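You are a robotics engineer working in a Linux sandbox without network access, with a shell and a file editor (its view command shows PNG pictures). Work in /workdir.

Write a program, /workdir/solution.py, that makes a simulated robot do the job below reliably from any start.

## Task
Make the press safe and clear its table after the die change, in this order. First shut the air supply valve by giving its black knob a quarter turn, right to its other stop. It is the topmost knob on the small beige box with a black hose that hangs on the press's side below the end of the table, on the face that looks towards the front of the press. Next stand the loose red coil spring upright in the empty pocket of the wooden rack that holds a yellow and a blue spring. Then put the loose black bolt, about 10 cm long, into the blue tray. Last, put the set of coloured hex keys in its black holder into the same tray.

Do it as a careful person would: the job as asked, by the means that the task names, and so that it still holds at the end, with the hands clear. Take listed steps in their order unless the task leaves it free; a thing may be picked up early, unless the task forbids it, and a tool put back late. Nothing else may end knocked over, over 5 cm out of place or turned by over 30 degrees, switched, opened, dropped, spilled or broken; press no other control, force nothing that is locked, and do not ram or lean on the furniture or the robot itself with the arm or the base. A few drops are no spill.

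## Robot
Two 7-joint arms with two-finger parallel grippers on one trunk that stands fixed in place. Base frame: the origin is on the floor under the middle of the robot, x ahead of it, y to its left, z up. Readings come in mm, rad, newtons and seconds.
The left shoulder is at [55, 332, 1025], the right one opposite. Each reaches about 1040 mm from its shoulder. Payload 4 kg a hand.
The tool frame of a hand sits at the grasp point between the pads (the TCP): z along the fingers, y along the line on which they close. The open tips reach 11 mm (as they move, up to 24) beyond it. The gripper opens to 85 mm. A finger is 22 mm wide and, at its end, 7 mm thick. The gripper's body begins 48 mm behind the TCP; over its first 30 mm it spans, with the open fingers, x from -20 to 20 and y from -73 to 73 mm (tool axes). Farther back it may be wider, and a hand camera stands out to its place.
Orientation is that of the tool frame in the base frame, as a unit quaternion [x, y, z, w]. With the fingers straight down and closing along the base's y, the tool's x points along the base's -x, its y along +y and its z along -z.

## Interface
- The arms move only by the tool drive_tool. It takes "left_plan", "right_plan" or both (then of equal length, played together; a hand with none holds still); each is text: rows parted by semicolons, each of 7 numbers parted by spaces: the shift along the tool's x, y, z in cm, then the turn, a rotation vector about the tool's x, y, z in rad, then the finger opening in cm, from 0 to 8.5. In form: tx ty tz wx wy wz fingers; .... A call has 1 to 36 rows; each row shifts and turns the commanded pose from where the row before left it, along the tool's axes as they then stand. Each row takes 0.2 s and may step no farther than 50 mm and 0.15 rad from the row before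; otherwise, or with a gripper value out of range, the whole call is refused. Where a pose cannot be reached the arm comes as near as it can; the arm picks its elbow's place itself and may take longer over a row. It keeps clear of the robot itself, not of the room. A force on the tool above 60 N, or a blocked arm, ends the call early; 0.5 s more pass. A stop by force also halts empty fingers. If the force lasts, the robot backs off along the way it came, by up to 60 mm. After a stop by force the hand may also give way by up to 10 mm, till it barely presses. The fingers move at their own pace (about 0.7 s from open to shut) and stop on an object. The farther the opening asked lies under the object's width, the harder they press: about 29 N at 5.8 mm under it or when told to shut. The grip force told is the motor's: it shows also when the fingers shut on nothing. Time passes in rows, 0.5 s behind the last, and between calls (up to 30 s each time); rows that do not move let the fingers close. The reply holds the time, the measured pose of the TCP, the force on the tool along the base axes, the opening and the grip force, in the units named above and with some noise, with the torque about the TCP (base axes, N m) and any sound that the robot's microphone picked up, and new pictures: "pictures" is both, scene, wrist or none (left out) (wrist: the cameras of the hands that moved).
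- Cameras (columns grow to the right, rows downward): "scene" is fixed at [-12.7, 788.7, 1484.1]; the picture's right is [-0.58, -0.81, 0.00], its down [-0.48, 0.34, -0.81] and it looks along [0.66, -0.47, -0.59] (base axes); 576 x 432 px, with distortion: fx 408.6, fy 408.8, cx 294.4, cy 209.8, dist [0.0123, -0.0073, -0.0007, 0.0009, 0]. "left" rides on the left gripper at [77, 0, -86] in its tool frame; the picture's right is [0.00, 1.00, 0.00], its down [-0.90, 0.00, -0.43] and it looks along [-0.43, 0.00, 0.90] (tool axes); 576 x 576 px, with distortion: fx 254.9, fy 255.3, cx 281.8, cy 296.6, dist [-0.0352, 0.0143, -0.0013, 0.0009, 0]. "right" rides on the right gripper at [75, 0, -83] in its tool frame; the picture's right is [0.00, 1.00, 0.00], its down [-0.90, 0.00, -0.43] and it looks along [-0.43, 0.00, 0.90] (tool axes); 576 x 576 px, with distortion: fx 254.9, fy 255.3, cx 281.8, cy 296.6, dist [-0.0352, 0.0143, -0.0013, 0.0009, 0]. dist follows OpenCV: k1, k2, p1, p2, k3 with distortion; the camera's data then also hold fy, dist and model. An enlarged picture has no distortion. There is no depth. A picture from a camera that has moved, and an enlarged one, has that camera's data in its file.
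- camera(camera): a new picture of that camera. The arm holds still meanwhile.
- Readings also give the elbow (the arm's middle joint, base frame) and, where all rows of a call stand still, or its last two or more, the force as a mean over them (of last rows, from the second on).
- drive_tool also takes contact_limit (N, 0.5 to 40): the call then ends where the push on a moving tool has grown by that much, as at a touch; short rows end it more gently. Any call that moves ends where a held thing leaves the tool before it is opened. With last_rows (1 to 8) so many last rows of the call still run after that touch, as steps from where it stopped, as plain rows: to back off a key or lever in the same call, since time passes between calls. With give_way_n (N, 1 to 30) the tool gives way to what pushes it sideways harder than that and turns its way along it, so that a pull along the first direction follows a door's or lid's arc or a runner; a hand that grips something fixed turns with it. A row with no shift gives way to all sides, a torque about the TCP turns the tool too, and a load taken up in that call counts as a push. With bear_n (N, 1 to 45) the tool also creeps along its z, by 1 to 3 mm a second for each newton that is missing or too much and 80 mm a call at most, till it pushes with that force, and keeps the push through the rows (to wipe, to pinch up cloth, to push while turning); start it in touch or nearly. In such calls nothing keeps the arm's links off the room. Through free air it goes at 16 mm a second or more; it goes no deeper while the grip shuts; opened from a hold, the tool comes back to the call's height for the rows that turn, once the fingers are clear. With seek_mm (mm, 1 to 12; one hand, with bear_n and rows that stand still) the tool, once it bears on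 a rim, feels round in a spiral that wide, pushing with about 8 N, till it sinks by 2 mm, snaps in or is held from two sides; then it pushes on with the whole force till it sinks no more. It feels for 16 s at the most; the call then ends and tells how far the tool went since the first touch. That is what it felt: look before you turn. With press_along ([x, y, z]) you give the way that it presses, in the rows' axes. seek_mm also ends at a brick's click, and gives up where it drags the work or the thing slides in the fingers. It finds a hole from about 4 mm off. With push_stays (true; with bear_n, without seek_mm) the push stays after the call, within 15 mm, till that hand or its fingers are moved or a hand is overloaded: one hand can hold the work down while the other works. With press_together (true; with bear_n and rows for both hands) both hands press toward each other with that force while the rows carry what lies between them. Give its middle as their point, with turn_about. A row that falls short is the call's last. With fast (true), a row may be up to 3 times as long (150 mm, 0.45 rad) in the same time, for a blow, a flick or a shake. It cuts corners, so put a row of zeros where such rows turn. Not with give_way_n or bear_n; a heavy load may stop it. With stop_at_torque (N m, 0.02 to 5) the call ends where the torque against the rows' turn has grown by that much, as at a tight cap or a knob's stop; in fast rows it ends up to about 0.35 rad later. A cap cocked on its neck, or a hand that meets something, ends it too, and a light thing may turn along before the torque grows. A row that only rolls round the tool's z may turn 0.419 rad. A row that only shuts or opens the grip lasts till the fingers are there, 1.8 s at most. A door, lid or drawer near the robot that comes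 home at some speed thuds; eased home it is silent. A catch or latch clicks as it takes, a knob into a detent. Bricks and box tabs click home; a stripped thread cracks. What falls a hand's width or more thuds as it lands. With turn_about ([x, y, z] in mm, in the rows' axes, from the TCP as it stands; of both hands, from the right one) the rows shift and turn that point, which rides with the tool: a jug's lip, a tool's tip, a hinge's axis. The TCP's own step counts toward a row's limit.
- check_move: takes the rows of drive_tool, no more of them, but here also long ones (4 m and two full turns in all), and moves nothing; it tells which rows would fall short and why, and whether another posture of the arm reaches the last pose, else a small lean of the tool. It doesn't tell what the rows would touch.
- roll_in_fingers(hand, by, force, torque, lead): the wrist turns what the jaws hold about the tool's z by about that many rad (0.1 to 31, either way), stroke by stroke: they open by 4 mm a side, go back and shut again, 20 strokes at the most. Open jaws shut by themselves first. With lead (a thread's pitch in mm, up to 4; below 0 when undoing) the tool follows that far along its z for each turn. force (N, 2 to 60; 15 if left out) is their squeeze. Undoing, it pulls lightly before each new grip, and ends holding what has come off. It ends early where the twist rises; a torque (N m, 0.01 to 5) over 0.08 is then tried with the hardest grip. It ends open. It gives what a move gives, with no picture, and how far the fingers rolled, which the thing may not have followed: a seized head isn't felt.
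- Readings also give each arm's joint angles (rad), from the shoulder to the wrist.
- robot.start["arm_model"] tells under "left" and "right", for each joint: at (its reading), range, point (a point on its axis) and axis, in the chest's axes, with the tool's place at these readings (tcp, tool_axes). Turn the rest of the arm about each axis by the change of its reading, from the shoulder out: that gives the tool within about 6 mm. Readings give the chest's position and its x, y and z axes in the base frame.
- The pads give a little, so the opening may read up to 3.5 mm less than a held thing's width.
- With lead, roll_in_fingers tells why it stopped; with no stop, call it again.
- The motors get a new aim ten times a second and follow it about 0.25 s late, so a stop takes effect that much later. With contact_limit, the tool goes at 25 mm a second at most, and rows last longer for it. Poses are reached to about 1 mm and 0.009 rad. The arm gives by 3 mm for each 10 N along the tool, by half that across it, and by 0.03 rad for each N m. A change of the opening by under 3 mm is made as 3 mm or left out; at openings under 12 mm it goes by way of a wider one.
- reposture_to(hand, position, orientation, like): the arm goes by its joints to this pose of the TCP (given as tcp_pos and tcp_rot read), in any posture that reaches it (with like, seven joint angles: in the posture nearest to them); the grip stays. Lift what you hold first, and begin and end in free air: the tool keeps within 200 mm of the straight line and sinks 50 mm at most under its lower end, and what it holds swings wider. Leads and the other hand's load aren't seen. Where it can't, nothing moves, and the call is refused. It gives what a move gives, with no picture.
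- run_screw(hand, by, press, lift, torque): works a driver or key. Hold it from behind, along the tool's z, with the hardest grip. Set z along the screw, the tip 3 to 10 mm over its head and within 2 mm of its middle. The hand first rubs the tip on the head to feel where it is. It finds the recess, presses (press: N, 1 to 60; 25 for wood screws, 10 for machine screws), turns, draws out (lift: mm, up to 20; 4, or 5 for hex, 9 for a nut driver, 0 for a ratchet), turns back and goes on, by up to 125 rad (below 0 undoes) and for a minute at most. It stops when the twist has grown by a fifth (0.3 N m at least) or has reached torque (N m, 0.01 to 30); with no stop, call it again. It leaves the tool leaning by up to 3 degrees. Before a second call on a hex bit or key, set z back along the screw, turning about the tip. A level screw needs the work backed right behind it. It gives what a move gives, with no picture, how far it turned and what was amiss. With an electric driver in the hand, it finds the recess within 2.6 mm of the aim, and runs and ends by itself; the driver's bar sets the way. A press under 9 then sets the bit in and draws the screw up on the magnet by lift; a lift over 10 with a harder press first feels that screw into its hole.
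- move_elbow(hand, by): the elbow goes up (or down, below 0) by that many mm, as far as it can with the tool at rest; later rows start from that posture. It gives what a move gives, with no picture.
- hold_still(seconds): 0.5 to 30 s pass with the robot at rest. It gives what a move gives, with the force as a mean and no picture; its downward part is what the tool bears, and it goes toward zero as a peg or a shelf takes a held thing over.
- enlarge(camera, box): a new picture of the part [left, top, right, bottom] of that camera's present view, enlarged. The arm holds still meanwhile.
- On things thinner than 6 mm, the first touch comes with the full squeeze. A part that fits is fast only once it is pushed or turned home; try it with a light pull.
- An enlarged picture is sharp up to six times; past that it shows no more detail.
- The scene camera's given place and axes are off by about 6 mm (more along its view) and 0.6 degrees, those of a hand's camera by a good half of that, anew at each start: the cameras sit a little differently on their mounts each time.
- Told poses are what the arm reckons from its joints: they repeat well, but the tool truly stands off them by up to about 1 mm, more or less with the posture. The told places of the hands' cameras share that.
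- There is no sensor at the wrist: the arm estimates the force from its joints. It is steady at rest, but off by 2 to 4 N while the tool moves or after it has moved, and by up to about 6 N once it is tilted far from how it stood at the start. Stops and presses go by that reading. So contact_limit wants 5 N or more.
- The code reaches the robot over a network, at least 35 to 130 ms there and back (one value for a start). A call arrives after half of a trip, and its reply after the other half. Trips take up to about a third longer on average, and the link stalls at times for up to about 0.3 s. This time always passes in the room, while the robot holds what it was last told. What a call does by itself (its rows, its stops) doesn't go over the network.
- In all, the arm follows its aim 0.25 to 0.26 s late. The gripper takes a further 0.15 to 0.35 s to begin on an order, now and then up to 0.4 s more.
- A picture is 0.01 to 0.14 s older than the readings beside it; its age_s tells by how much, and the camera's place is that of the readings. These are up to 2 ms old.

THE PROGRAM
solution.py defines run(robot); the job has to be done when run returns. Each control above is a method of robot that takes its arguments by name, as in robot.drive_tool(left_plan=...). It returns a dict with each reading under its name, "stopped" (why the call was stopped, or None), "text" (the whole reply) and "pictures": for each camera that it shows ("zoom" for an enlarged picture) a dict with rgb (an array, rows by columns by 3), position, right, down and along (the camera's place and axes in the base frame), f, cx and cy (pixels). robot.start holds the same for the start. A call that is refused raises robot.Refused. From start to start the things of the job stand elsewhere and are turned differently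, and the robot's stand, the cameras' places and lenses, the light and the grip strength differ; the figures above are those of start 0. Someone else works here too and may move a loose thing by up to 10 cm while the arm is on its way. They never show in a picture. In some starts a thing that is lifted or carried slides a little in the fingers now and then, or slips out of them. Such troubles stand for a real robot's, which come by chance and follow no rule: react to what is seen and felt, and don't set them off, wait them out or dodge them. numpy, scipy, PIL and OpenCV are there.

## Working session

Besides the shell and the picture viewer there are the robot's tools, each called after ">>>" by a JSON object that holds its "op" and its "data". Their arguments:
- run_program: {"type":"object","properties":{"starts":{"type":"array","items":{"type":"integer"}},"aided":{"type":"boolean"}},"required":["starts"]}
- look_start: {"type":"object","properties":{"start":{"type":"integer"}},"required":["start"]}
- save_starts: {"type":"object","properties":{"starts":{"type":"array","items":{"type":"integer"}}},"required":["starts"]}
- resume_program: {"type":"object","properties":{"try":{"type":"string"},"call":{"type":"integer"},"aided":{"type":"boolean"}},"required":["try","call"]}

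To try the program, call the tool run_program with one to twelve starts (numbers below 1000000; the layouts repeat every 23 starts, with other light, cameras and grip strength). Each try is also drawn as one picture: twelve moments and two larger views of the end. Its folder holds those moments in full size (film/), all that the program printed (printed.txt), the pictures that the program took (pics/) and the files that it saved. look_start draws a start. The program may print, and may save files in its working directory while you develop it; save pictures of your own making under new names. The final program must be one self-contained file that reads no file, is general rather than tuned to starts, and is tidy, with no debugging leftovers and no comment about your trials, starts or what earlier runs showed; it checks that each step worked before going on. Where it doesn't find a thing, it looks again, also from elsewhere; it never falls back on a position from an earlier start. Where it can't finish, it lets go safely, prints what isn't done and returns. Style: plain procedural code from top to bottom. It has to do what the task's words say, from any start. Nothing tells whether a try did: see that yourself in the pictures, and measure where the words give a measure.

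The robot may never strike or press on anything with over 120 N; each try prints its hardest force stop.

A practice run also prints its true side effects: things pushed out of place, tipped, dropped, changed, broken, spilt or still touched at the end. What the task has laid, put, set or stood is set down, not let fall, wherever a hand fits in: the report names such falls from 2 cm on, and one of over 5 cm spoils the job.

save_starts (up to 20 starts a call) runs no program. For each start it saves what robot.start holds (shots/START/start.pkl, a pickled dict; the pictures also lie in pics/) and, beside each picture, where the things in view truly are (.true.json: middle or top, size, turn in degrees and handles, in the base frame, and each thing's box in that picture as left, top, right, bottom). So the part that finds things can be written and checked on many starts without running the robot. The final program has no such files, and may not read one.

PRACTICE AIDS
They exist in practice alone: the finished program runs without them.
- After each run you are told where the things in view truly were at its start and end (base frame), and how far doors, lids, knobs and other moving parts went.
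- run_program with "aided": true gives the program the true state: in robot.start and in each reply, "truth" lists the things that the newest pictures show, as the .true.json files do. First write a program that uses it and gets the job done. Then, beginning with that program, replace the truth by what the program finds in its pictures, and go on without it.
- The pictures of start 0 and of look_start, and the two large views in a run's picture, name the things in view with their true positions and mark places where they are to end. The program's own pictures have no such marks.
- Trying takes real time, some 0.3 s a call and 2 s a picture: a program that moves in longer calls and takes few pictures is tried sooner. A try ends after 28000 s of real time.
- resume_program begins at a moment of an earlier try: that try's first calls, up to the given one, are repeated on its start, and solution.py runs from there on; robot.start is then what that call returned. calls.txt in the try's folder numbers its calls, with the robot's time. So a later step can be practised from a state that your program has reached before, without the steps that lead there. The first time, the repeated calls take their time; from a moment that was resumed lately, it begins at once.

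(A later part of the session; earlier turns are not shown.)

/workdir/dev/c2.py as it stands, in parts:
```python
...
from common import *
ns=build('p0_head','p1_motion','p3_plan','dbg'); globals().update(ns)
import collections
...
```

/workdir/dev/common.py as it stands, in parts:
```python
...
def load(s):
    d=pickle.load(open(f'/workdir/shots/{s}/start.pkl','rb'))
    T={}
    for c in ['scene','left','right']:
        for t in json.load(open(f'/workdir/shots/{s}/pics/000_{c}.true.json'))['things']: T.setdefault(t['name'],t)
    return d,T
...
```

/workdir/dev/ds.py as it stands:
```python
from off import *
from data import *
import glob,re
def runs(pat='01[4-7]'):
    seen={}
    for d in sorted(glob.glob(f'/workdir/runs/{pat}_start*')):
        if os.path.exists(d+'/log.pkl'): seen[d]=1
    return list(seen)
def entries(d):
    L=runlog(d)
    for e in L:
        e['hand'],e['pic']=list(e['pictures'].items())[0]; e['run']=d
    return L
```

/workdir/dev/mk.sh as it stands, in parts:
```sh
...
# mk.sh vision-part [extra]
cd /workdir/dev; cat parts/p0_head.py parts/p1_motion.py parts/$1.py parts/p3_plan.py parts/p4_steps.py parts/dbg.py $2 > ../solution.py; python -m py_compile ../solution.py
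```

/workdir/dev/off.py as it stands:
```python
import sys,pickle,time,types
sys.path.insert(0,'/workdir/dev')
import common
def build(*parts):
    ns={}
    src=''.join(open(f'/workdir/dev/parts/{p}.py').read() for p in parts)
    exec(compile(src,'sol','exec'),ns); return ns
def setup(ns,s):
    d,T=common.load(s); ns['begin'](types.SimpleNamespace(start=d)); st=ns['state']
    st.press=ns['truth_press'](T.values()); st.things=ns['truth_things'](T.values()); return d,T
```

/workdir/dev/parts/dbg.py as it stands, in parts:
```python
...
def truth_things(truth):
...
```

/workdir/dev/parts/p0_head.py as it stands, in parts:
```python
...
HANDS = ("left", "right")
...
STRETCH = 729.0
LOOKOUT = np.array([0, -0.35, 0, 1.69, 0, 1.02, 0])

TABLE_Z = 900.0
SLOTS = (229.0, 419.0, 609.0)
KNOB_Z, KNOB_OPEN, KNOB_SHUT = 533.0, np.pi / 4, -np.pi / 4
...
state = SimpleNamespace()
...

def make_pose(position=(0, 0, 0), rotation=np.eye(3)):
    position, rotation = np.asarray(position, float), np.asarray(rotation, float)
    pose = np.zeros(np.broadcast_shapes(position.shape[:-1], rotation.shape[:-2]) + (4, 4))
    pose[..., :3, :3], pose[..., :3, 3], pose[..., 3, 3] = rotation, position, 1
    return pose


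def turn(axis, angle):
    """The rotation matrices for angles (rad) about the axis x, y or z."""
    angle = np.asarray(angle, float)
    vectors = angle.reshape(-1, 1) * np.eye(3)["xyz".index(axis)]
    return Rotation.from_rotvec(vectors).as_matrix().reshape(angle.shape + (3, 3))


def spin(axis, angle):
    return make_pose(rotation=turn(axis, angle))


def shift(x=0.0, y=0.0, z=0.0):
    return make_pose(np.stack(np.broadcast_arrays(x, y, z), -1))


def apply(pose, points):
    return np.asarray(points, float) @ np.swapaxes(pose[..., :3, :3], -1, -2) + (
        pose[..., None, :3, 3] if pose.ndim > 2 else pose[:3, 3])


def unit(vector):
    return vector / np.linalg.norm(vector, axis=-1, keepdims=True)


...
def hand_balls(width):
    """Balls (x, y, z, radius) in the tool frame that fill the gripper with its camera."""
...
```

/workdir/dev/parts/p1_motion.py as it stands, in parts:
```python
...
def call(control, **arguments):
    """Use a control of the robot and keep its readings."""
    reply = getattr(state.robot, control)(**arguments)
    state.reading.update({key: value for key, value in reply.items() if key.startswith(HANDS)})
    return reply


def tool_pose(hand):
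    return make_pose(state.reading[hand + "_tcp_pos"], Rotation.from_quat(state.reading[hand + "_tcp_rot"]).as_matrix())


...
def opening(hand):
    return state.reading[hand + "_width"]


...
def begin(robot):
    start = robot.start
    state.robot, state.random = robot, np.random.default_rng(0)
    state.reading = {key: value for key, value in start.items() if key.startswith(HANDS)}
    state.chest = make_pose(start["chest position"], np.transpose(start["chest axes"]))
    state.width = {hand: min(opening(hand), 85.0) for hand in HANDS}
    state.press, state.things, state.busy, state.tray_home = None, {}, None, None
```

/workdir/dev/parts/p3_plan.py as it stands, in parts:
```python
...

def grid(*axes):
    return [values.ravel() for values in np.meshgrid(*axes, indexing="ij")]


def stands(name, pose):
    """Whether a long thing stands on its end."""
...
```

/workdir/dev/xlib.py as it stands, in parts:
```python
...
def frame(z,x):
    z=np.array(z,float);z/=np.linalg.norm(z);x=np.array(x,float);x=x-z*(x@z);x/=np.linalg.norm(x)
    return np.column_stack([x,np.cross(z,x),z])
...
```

View /workdir/dev/t.png

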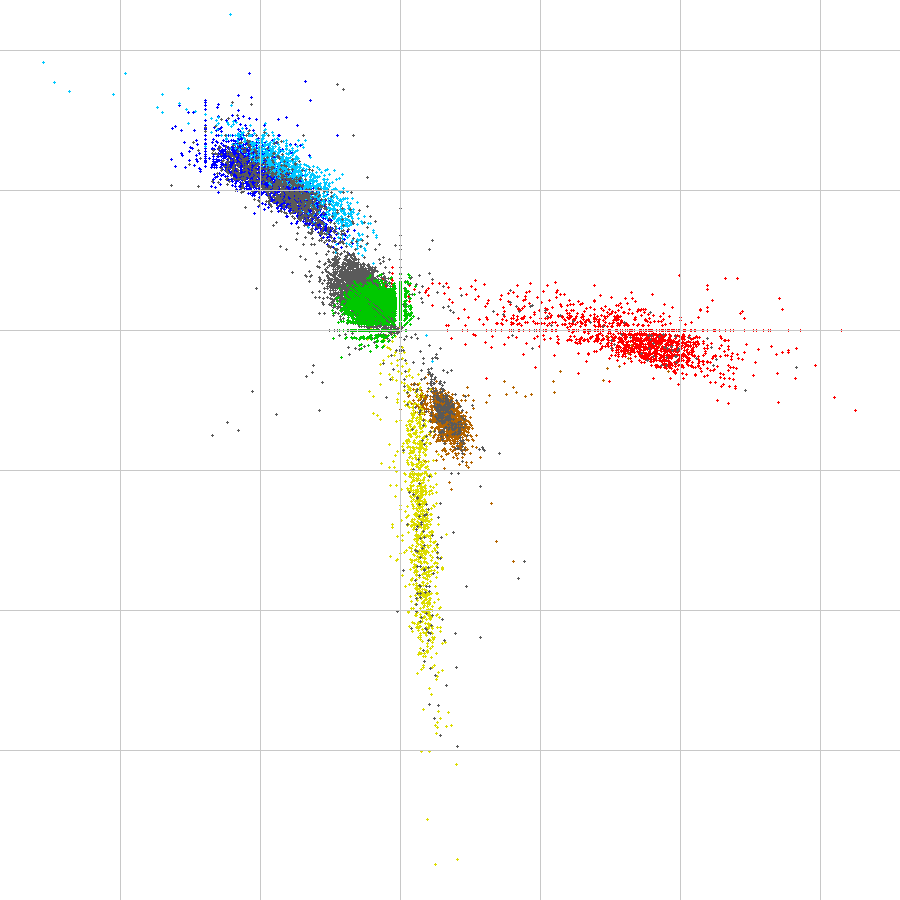

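```bash
cd /workdir/dev; cat > parts/p2a_core.py <<'E'
# ---------------------------------------------------------------- outlines

def oblong(x, y, corner=0.0):
    """The corners of a rectangle with these half sizes, anticlockwise; rounded ones are given by three points."""
    angles = np.radians([a + 90 * k for k in range(4) for a in ((0, 45, 90) if corner else (45,))])
    signs = np.repeat([(1, 1), (-1, 1), (-1, -1), (1, -1)], 3 if corner else 1, 0)
    return signs * (x - corner, y - corner) + corner * turn("z", angles)[:, :2, 0]


def circle(radius):
    return radius * turn("z", np.arange(12) * np.pi / 6)[:, :2, 0]


def raised(ring, z):
    return np.column_stack([ring, np.full(len(ring), z)])


def edges(starts, ends, left, right, layer, weight, spacing):
    """Rows of samples along edges: place, stride, the normals of the faces to the left and right, layer and weight."""
    rows = []
    for a, b, first, second in zip(starts, ends, *np.broadcast_arrays(left, right, starts)[:2]):
        count = max(1, round(np.linalg.norm(b - a) / spacing))
        rows += [np.r_[a + (b - a) * (k + 0.5) / count, (b - a) / count, first, second, LAYERS.index(layer), weight]
                 for k in range(count)]
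    return np.array(rows)


def patch(ring, z, layer, weight=1.0, spacing=12.0):
    """The outline of a level patch that is stronger in a layer than its surroundings (weaker, for a weight below 0)."""
    corners = raised(ring, z)
    return edges(corners, np.roll(corners, -1, 0), (0, 0, 1), (0, 0, 0), layer, weight, spacing)


def prism(ring, z0, z1, layer, weight=1.0, spacing=12.0, top=None):
    """The outline of an upright body, from whichever side it is seen."""
    low, high = raised(ring, z0), raised(ring if top is None else top, z1)
    next_low, next_high = np.roll(low, -1, 0), np.roll(high, -1, 0)
    sides = np.cross(next_low - low, high - low)
    return np.vstack([edges(high, next_high, (0, 0, 1), sides, layer, weight, spacing),
                      edges(next_low, low, (0, 0, -1), sides, layer, weight, spacing),
                      edges(next_low, next_high, sides, np.roll(sides, -1, 0), layer, weight, spacing)])


def placed(pose, outline):
    vectors = outline[:, 3:12].reshape(-1, 3) @ pose[:3, :3].T
    return np.hstack([apply(pose, outline[:, :3]), vectors.reshape(-1, 9), outline[:, 12:]])


# ---------------------------------------------------------------- pictures

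def colour_layers(rgb):
    """How light, and how much of each telling colour, every pixel is."""
    logs = np.log(cv2.GaussianBlur(rgb.astype(np.float32), (0, 0), 0.6) + 6)
    a, b = logs[..., 0] - logs[..., 1], logs[..., 2] - logs[..., 1]
    red, blue, warm, yellow = np.clip([(a + b / 2 - 0.2) / 0.5, (b - a - 0.4) / 0.55, (a - b + 0.1) / 0.5, (-b - 1.5 * a - 0.2) / 0.3], 0, 1)
    return np.array([1.5 * logs.mean(2), red, blue, warm * (1 - red), yellow], np.float32)


def project(view, points):
    """The pixels and the depths of points in the camera's frame."""
    depth = np.maximum(points[..., 2], 1)
    return points[..., :2] / depth[..., None] * view.focal + view.centre, depth


def make_view(hand, picture):
    focal, centre = np.array([picture["f"], picture.get("fy", picture["f"])]), np.array([picture["cx"], picture["cy"]])
    lens = np.vstack([np.column_stack([np.diag(focal), centre]), (0, 0, 1)])
    rgb = cv2.undistort(picture["rgb"], lens, np.array(picture.get("dist", np.zeros(5)), float))
    place = picture["position"] + tool_pose(hand)[:3, :3] @ state.mount[hand]
    camera = make_pose(place, np.transpose([picture[axis] for axis in ("right", "down", "along")]))
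    view = SimpleNamespace(hand=hand, tool=tool_pose(hand), camera=camera, focal=focal, centre=centre, layers=colour_layers(rgb),
                           clear=np.full(rgb.shape[:2], 1e5, np.float32))
    balls = hand_balls(opening(hand))
    for *place, radius in balls[(balls[:, 0] < 30) & (balls[:, 2] > -100)]:
        corners = apply(np.linalg.inv(camera) @ view.tool, place + radius * BALL)
        cv2.fillConvexPoly(view.clear, cv2.convexHull(project(view, corners)[0].clip(-3000, 3000).astype(np.int32)), 0)
    return view


def look(hand):
    return make_view(hand, call("camera", camera=hand)["pictures"][hand])


def behind(view, solids):
    """The view with what lies behind these solids marked as hidden."""
    rows, columns = view.clear.shape
    rays = np.dstack([(np.dstack(np.meshgrid(np.arange(columns), np.arange(rows))) - view.centre) / view.focal, np.ones((rows, columns))])
    clear = view.clear.copy()
    for pose, half, _ in solids:
        eye = np.linalg.inv(pose) @ view.camera
        crossings = (np.stack([-half, half]) - eye[:3, 3])[:, None, None] / (rays[::3, ::3] @ eye[:3, :3].T + 1e-9)
        enter, leave = crossings.min(0).max(-1), crossings.max(0).min(-1)
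        depth = np.where((enter < leave) & (enter > 0), enter + 4, 1e5).astype(np.float32)
        clear = np.minimum(clear, cv2.resize(depth, (columns, rows), interpolation=cv2.INTER_NEAREST))
    return SimpleNamespace(**{**vars(view), "clear": clear})


def agreement(view, outline, poses, reach):
    """For each pose: how well the picture shows the outline's edges that are in sight, and what share of them is.
    The two sides of an edge are compared at reach (mm) from it."""
    seen = np.linalg.inv(view.camera) @ poses.reshape(-1, 4, 4)
    rows, columns = view.clear.shape
    blur = 0.5 * reach * view.focal[0] / np.median(np.linalg.norm(seen[:, :3, 3], axis=1))
    layers = np.vstack([cv2.GaussianBlur(layer, (0, 0), blur) if blur > 0.7 else layer for layer in view.layers])
    point, stride, left, right, layer, weight = np.split(outline, (3, 6, 9, 12, 13), 1)
    results = []
    for part in np.array_split(seen, 1 + len(seen) * len(outline) // 400000):
        eye = np.linalg.inv(part)[:, :3, 3]
        side = 1 * (eye @ left.T > np.sum(left * point, 1)) - (eye @ right.T > np.sum(right * point, 1))
        pixel, depth = project(view, apply(part, point))
        along = project(view, apply(part, point + stride / 10))[0] - pixel
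        length = np.hypot(along[..., 0], along[..., 1]) + 1e-9
        step = along[..., ::-1] * (1, -1) * (np.maximum(reach * view.focal[0] / depth, 1.2) / length)[..., None]
        inner, outer = (cv2.remap(layers, ((pixel + sign * step).clip(0, (columns - 1, rows - 1)) + layer * (0, rows)).astype(np.float32),
                                  None, cv2.INTER_LINEAR) for sign in (1, -1))
        contrast = (inner - outer) * side * np.sign(weight.T)
        visible = cv2.remap(view.clear, pixel.astype(np.float32), None, cv2.INTER_NEAREST) > depth
        share = np.abs(side * weight.T) * length * depth
        share *= visible / (share.sum(1, keepdims=True) + 1e-9)
        results.append([np.sum(share * contrast / (np.abs(contrast) + 0.4), 1) / (share.sum(1) + 1e-9), share.sum(1)])
    return np.hstack(results).reshape(2, *poses.shape[:-2])


def merit(views, outline, poses, reach):
    """One figure for the agreement in all views, in which hidden edges count as faint ones."""
    results = [agreement(view, outline, poses, reach) for view in views]
    return np.mean([quality * share + 0.12 * (1 - share) for quality, share in results], 0)


def fit(views, outline, poses, freedom, reach, finest=0.8):
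    """The pose, at or near one of those given, in which the outline agrees best with the views. Freedom tells how
    far it may shift along and turn about its own axes, for each mm of the search."""
    scores, kept = merit(views, outline, poses, reach), []
    while len(kept) < 10 and np.isfinite(scores.max()):
        kept.append(poses[np.argmax(scores)])
        scores[np.linalg.norm((poses - kept[-1])[:, :3] * (40, 40, 40, 1), axis=(1, 2)) < 2.5 * reach] = -np.inf
    poses = np.array(kept)
    while reach > finest / 5:
        steps = state.random.normal(size=(len(poses), 40 + 200 // len(poses), 6)) * freedom * 0.6 * reach
        steps[:, 0] = 0
        turns = Rotation.from_rotvec(steps[..., 3:].reshape(-1, 3)).as_matrix().reshape(*steps.shape[:2], 3, 3)
        trials = poses[:, None] @ make_pose(steps[..., :3], turns)
        scores = merit(views, outline, trials, max(reach, finest))
        order = np.argsort(-scores.max(1))[:10 if reach > 3 * finest else 3 if reach > finest else 1]
        poses, reach = trials[order, scores[order].argmax(1)], 0.72 * reach
    return poses[0]


def calibrate(view):
    """Find how the camera sits on its mount, from the four holes in the knuckles of the open fingers."""
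    holes = np.vstack([patch(circle(1.05) + (side * y, z), 0, "light", -1) for side in (1, -1) for y, z in KNUCKLE_HOLES])
    plate = view.tool @ make_pose((19.5, 0, 0), [(0, 0, 1), (1, 0, 0), (0, 1, 0)])
    view = SimpleNamespace(**{**vars(view), "clear": np.full_like(view.clear, 1e5)})
    holes, plate = placed(shift(y=60), holes), plate @ shift(y=-60)
    found = fit([view], holes, plate @ shift(*grid(*[np.arange(-8, 8.1, 0.8)] * 3)), (1, 1, 1, 0, 0, 0), 1.0, 0.3)
    state.quality = agreement(view, holes, found, 0.4)
    if agreement(view, holes, found, 0.4)[0] > 0.25:
        state.mount[view.hand] = state.mount[view.hand] + (plate - found)[:3, 3] @ view.tool[:3, :3]


E
python - <<'E'
p='/workdir/dev/parts/p0_head.py'; s=open(p).read()
s=s.replace("TABLE_Z = 900.0\n","TABLE_Z = 900.0\n",1).replace("LOOKOUT =","KNUCKLE_HOLES = ((24.04, -63.9), (29.67, -57.3))\nLAYERS = (\"light\", \"red\", \"blue\", \"warm\", \"yellow\")\nBALL = np.array([corner / np.linalg.norm(corner) for corner in product((-1, 0, 1), repeat=3) if any(corner)])\nLOOKOUT =")
s=s.replace('''def unit(vector):''','''def grid(*axes):
    return [values.ravel() for values in np.meshgrid(*axes, indexing="ij")]


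def unit(vector):''')
open(p,'w').write(s)
p='/workdir/dev/parts/p3_plan.py'; s=open(p).read()
s=s.replace('''def grid(*axes):
    return [values.ravel() for values in np.meshgrid(*axes, indexing="ij")]


''','')
open(p,'w').write(s)
p='/workdir/dev/parts/p1_motion.py'; s=open(p).read()
s=s.replace("    state.press, state.things, state.busy","    state.mount = {hand: np.zeros(3) for hand in HANDS}\n    state.press, state.things, state.busy")
open(p,'w').write(s)
E
cat > vs.py <<'E'
from ds import *
import common,subprocess
PARTS=['p0_head','p1_motion','p2a_core']+(['p2b_find'] if os.path.exists('/workdir/dev/parts/p2b_find.py') else [])+['p3_plan','p4_steps','dbg']
ns=build(*PARTS); globals().update(ns); state.random=np.random.default_rng(0)
MF='/workdir/dev/mounts.pkl'
MOUNTS=pickle.load(open(MF,'rb')) if os.path.exists(MF) else {}
def view_of(e,cal=True):
    state.reading=e['reading']; state.mount=dict(MOUNTS[e['run']]) if cal else {h:np.zeros(3) for h in HANDS}
    p=dict(e['pic']); p['rgb']=cv2.imread(p['file'])[:,:,::-1].copy()
    v=make_view(e['hand'],p)
    K=np.array([[p['f'],0,p['cx']],[0,p['fy'],p['cy']],[0,0,1]]); v.rgb=cv2.undistort(p['rgb'],K,np.array(p['dist'],float)); return v
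def pix(v,P): return project(v,apply(np.linalg.inv(v.camera),P))[0]
def rect(v,frame,xr,yr,res):
    x,y=np.meshgrid(np.arange(*xr,res),np.arange(yr[1],yr[0],-res)); uv=pix(v,apply(frame,np.stack([x,y,0*x],-1))).astype(np.float32)
    return cv2.remap(v.rgb,uv,None,cv2.INTER_CUBIC)
def overlay(v,items,centre=None,half=None,size=480,gain=1.3,mask=False):
    """items: (outline,pose,colour)"""
    im=np.clip(v.rgb*gain,0,255).astype(np.uint8)
    if mask: im[v.clear<1]//=2; im[(v.clear<1)]+=np.uint8([0,0,60])
    c=np.array([288,288.]) if centre is None else pix(v,centre); half=half or 288; k=size/(2*half)
    M=np.array([[k,0,size/2-k*c[0]],[0,k,size/2-k*c[1]]]); im=cv2.warpAffine(im,M,(size,size),flags=cv2.INTER_CUBIC)
    for o,pose,col in items:
        o=placed(pose,o); eye=v.camera[:3,3]; side=1*(((eye-o[:,:3])*o[:,6:9]).sum(1)>0)-(((eye-o[:,:3])*o[:,9:12]).sum(1)>0)
        for r in o[side!=0]:
            a,b=(pix(v,np.array([r[:3]-.3*r[3:6],r[:3]+.3*r[3:6]]))@M[:,:2].T+M[:,2]).clip(-9000,9000)
            cv2.line(im,tuple((a*16).astype(int)),tuple((b*16).astype(int)),col,1,cv2.LINE_AA,4)
    return im
def show(ims,nc,labels=None):
    H=max(i.shape[0] for i in ims);W=max(i.shape[1] for i in ims); M=np.zeros(((len(ims)+nc-1)//nc*H,nc*W,3),np.uint8)
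    for k,i in enumerate(ims):
        i=np.ascontiguousarray(i)
        if labels: cv2.putText(i,labels[k],(4,14),0,0.45,(255,255,0),1)
        M[k//nc*H:k//nc*H+i.shape[0],k%nc*W:k%nc*W+i.shape[1]]=i
    cv2.imwrite('/workdir/dev/t.png',M[:,:,::-1])
def truth_of(e): state.ncall=0; return truth_things(e['truth'])
E
cat > c3.py <<'E'
from vs import *
t=time.time(); Q=[]
for d in runs(sys.argv[1] if len(sys.argv)>1 else '01[4-7]'):
    m={}
    for e in entries(d)[:2]:
        v=view_of(e,False); calibrate(v); m[e['hand']]=state.mount[e['hand']]; Q.append(state.quality)
    MOUNTS[d]=m
pickle.dump(MOUNTS,open(MF,'wb')); Q=np.array(Q); print(time.time()-t,np.sort(Q[:,0])[:8],Q[:,1].min())
A=np.array([x for m in MOUNTS.values() for x in m.values()]); print(A.mean(0),A.std(0),np.abs(A).max(0))
for s in (0,2,3): print([MOUNTS[d] for d in MOUNTS if d.endswith(f'start{s}')])
E
python c3.py
```

```text
13.71756649017334 [0.75 0.76 0.76 0.78 0.78 0.78 0.79 0.79] 0.47992018335164516
[0.05 0.18 0.07] [2.79 2.01 3.39] [7.45 5.92 8.51]
[{'left': array([ 1.63,  1.33, -3.07]), 'right': array([ 7.45,  1.  , -8.51])}, {'left': array([ 1.67,  1.4 , -3.1 ]), 'right': array([ 7.35,  1.42, -8.51])}]
[{'left': array([ 3.96, -1.49, -1.86]), 'right': array([-0.99, -1.59,  2.27])}, {'left': array([ 3.74, -1.79, -1.54]), 'right': array([-1.25, -1.49,  2.46])}]
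[{'left': array([ 0.99, -0.52, -0.65]), 'right': array([-0.65,  0.13, -1.66])}, {'left': array([ 1.17, -0.5 , -0.2 ]), 'right': array([-0.8 ,  1.09, -1.76])}]
```

```bash
cd /workdir/dev; cat > c4.py <<'E'
from vs import *
ims=[];lab=[]
def gridon(im,xr,yr,res,st=10):
    im=np.clip(im*1.6,0,255).astype(np.uint8)
    for x in np.arange(-200,200,st):
        for y in np.arange(-200,200,st): cv2.circle(im,(int((x-xr[0])/res),int((yr[1]-y)/res)),2 if x==0 or y==0 else 1,(255,0,0),-1)
    return im
for s in ('017_start12','017_start18','016_start4','017_start15'):
    E=entries('/workdir/runs/'+s); e=[e for e in E if e['tag']=='keys back 50'][-1]; v=view_of(e); k=truth_of(e)['keys']
    ims.append(gridon(rect(v,k@shift(z=28),(-70,70),(-40,40),.25),(-70,70),(-40,40),.25)); lab.append(str(apply(np.linalg.inv(k),v.camera[:3,3]).round()))
    best=max([e for e in E if e['tag'] in('keys back 50','spring back 50','bolt back 50','spring over','spring left') and 'keys' in truth_of(e)],key=lambda e:abs(unit(apply(np.linalg.inv(truth_of(e)['keys']),e['pic']['position']))[1])*(abs(pix(view_of(e),truth_of(e)['keys'][:3,3])-(288,170))<(220,140)).all())
    v=view_of(best); k=truth_of(best)['keys']; c=apply(np.linalg.inv(k),v.camera[:3,3])
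    ims.append(gridon(rect(v,k@shift(y=18*np.sign(c[1]))@spin('x',np.pi/2),(-70,70),(-20,60),.25),(-70,70),(-20,60),.25)); lab.append(str(c.round()))
show(ims[0::2]+ims[1::2],2,lab[0::2]+lab[1::2])
E
python c4.py
```

```text
(no output)
```

View /workdir/dev/t.png

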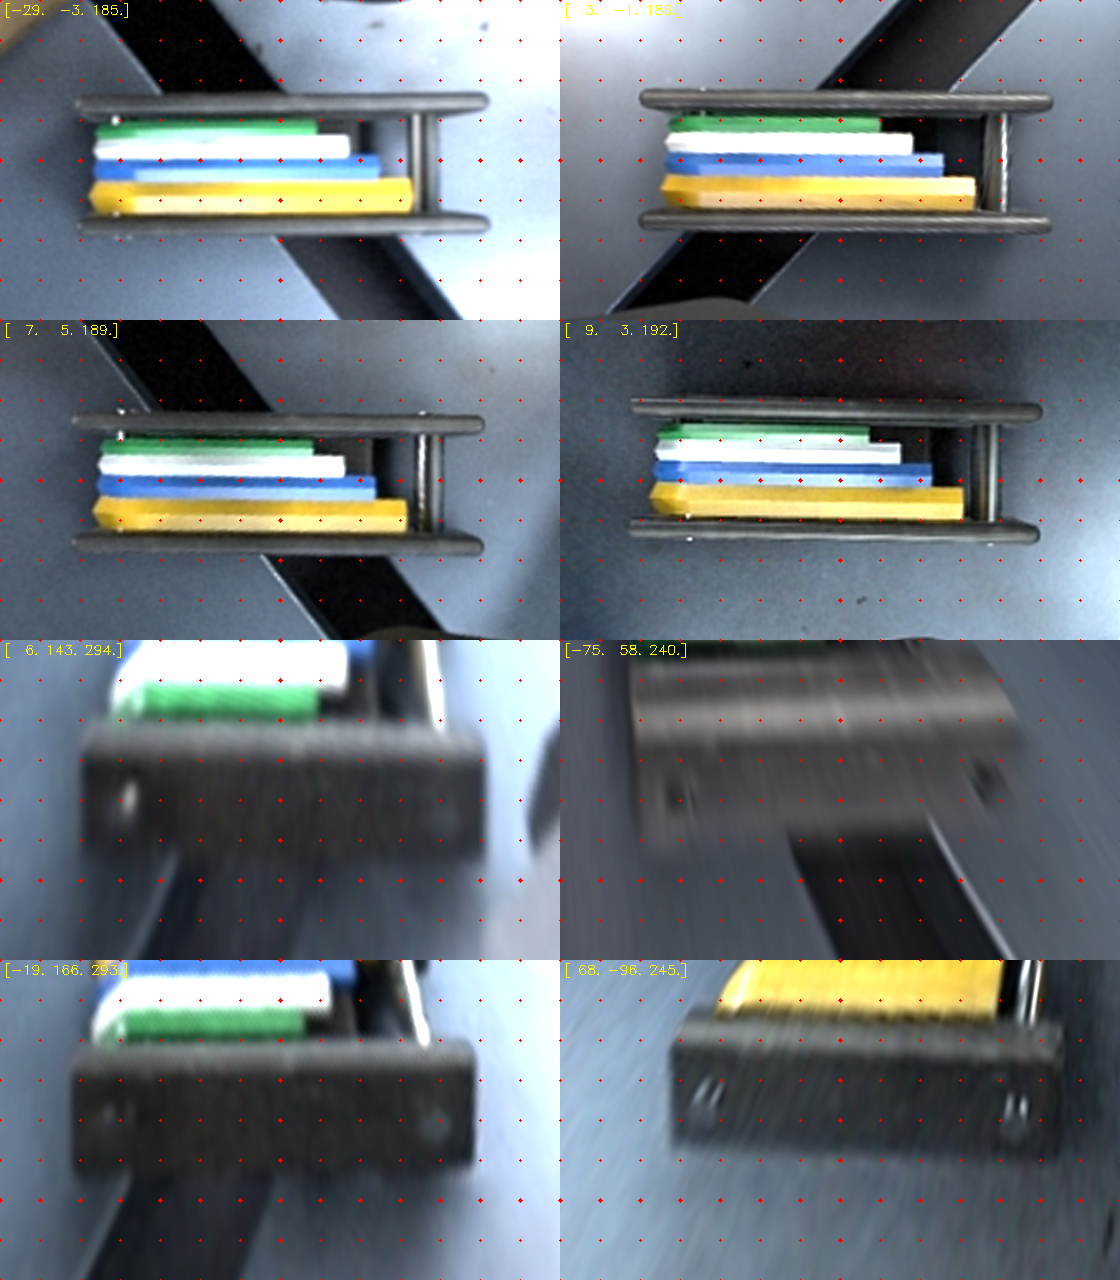

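```bash
cd /workdir/dev; cat > c4.py <<'E'
from vs import *
ims=[];lab=[]
def gridon(im,xr,yr,res,st=10):
    im=np.clip(im*1.4,0,255).astype(np.uint8)
    for x in np.arange(-200,200,st):
        for y in np.arange(-200,200,st): cv2.circle(im,(int((x-xr[0])/res),int((yr[1]-y)/res)),2 if x%50==0 and y%50==0 else 1,(255,0,0),-1)
    return im
for s,tag,z in (('016_start3','spring back 130',45),('017_start12','spring left',45),('017_start18','spring back 130',12),('017_start15','spring back 130',12)):
    E=entries('/workdir/runs/'+s); e=[e for e in E if e['tag']==tag][-1]; v=view_of(e); k=truth_of(e)['rack']
    ims.append(gridon(rect(v,k@shift(z=z),(-120,120),(-60,60),.3),(-120,120),(-60,60),.3)); lab.append(f'z{z}'+str(apply(np.linalg.inv(k),v.camera[:3,3]).round()))
for s,tag,z in (('016_start11','stock',75),('017_start12','bolt left',75)):
    E=entries('/workdir/runs/'+s); e=[e for e in E if e['tag']==tag][0]; v=view_of(e); k=truth_of(e)['tray']@spin('z',np.pi/2)
    ims.append(gridon(rect(v,k@shift(z=z),(-130,130),(-100,100),.33),(-130,130),(-100,100),.33)); lab.append(f'z{z}'+str(apply(np.linalg.inv(k),v.camera[:3,3]).round()))
a=np.vstack([np.hstack(ims[0:2]),np.hstack(ims[2:4])]); b=np.hstack(ims[4:]); show([a,b],1); print(lab)
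E
python c4.py
```

```text
['z45[-95. -80. 323.]', 'z45[-61.   4. 294.]', 'z12[-74. 208. 317.]', 'z12[-112.   92.  321.]', 'z75[ 215. -182.  374.]', 'z75[ 57.  29. 293.]']
```

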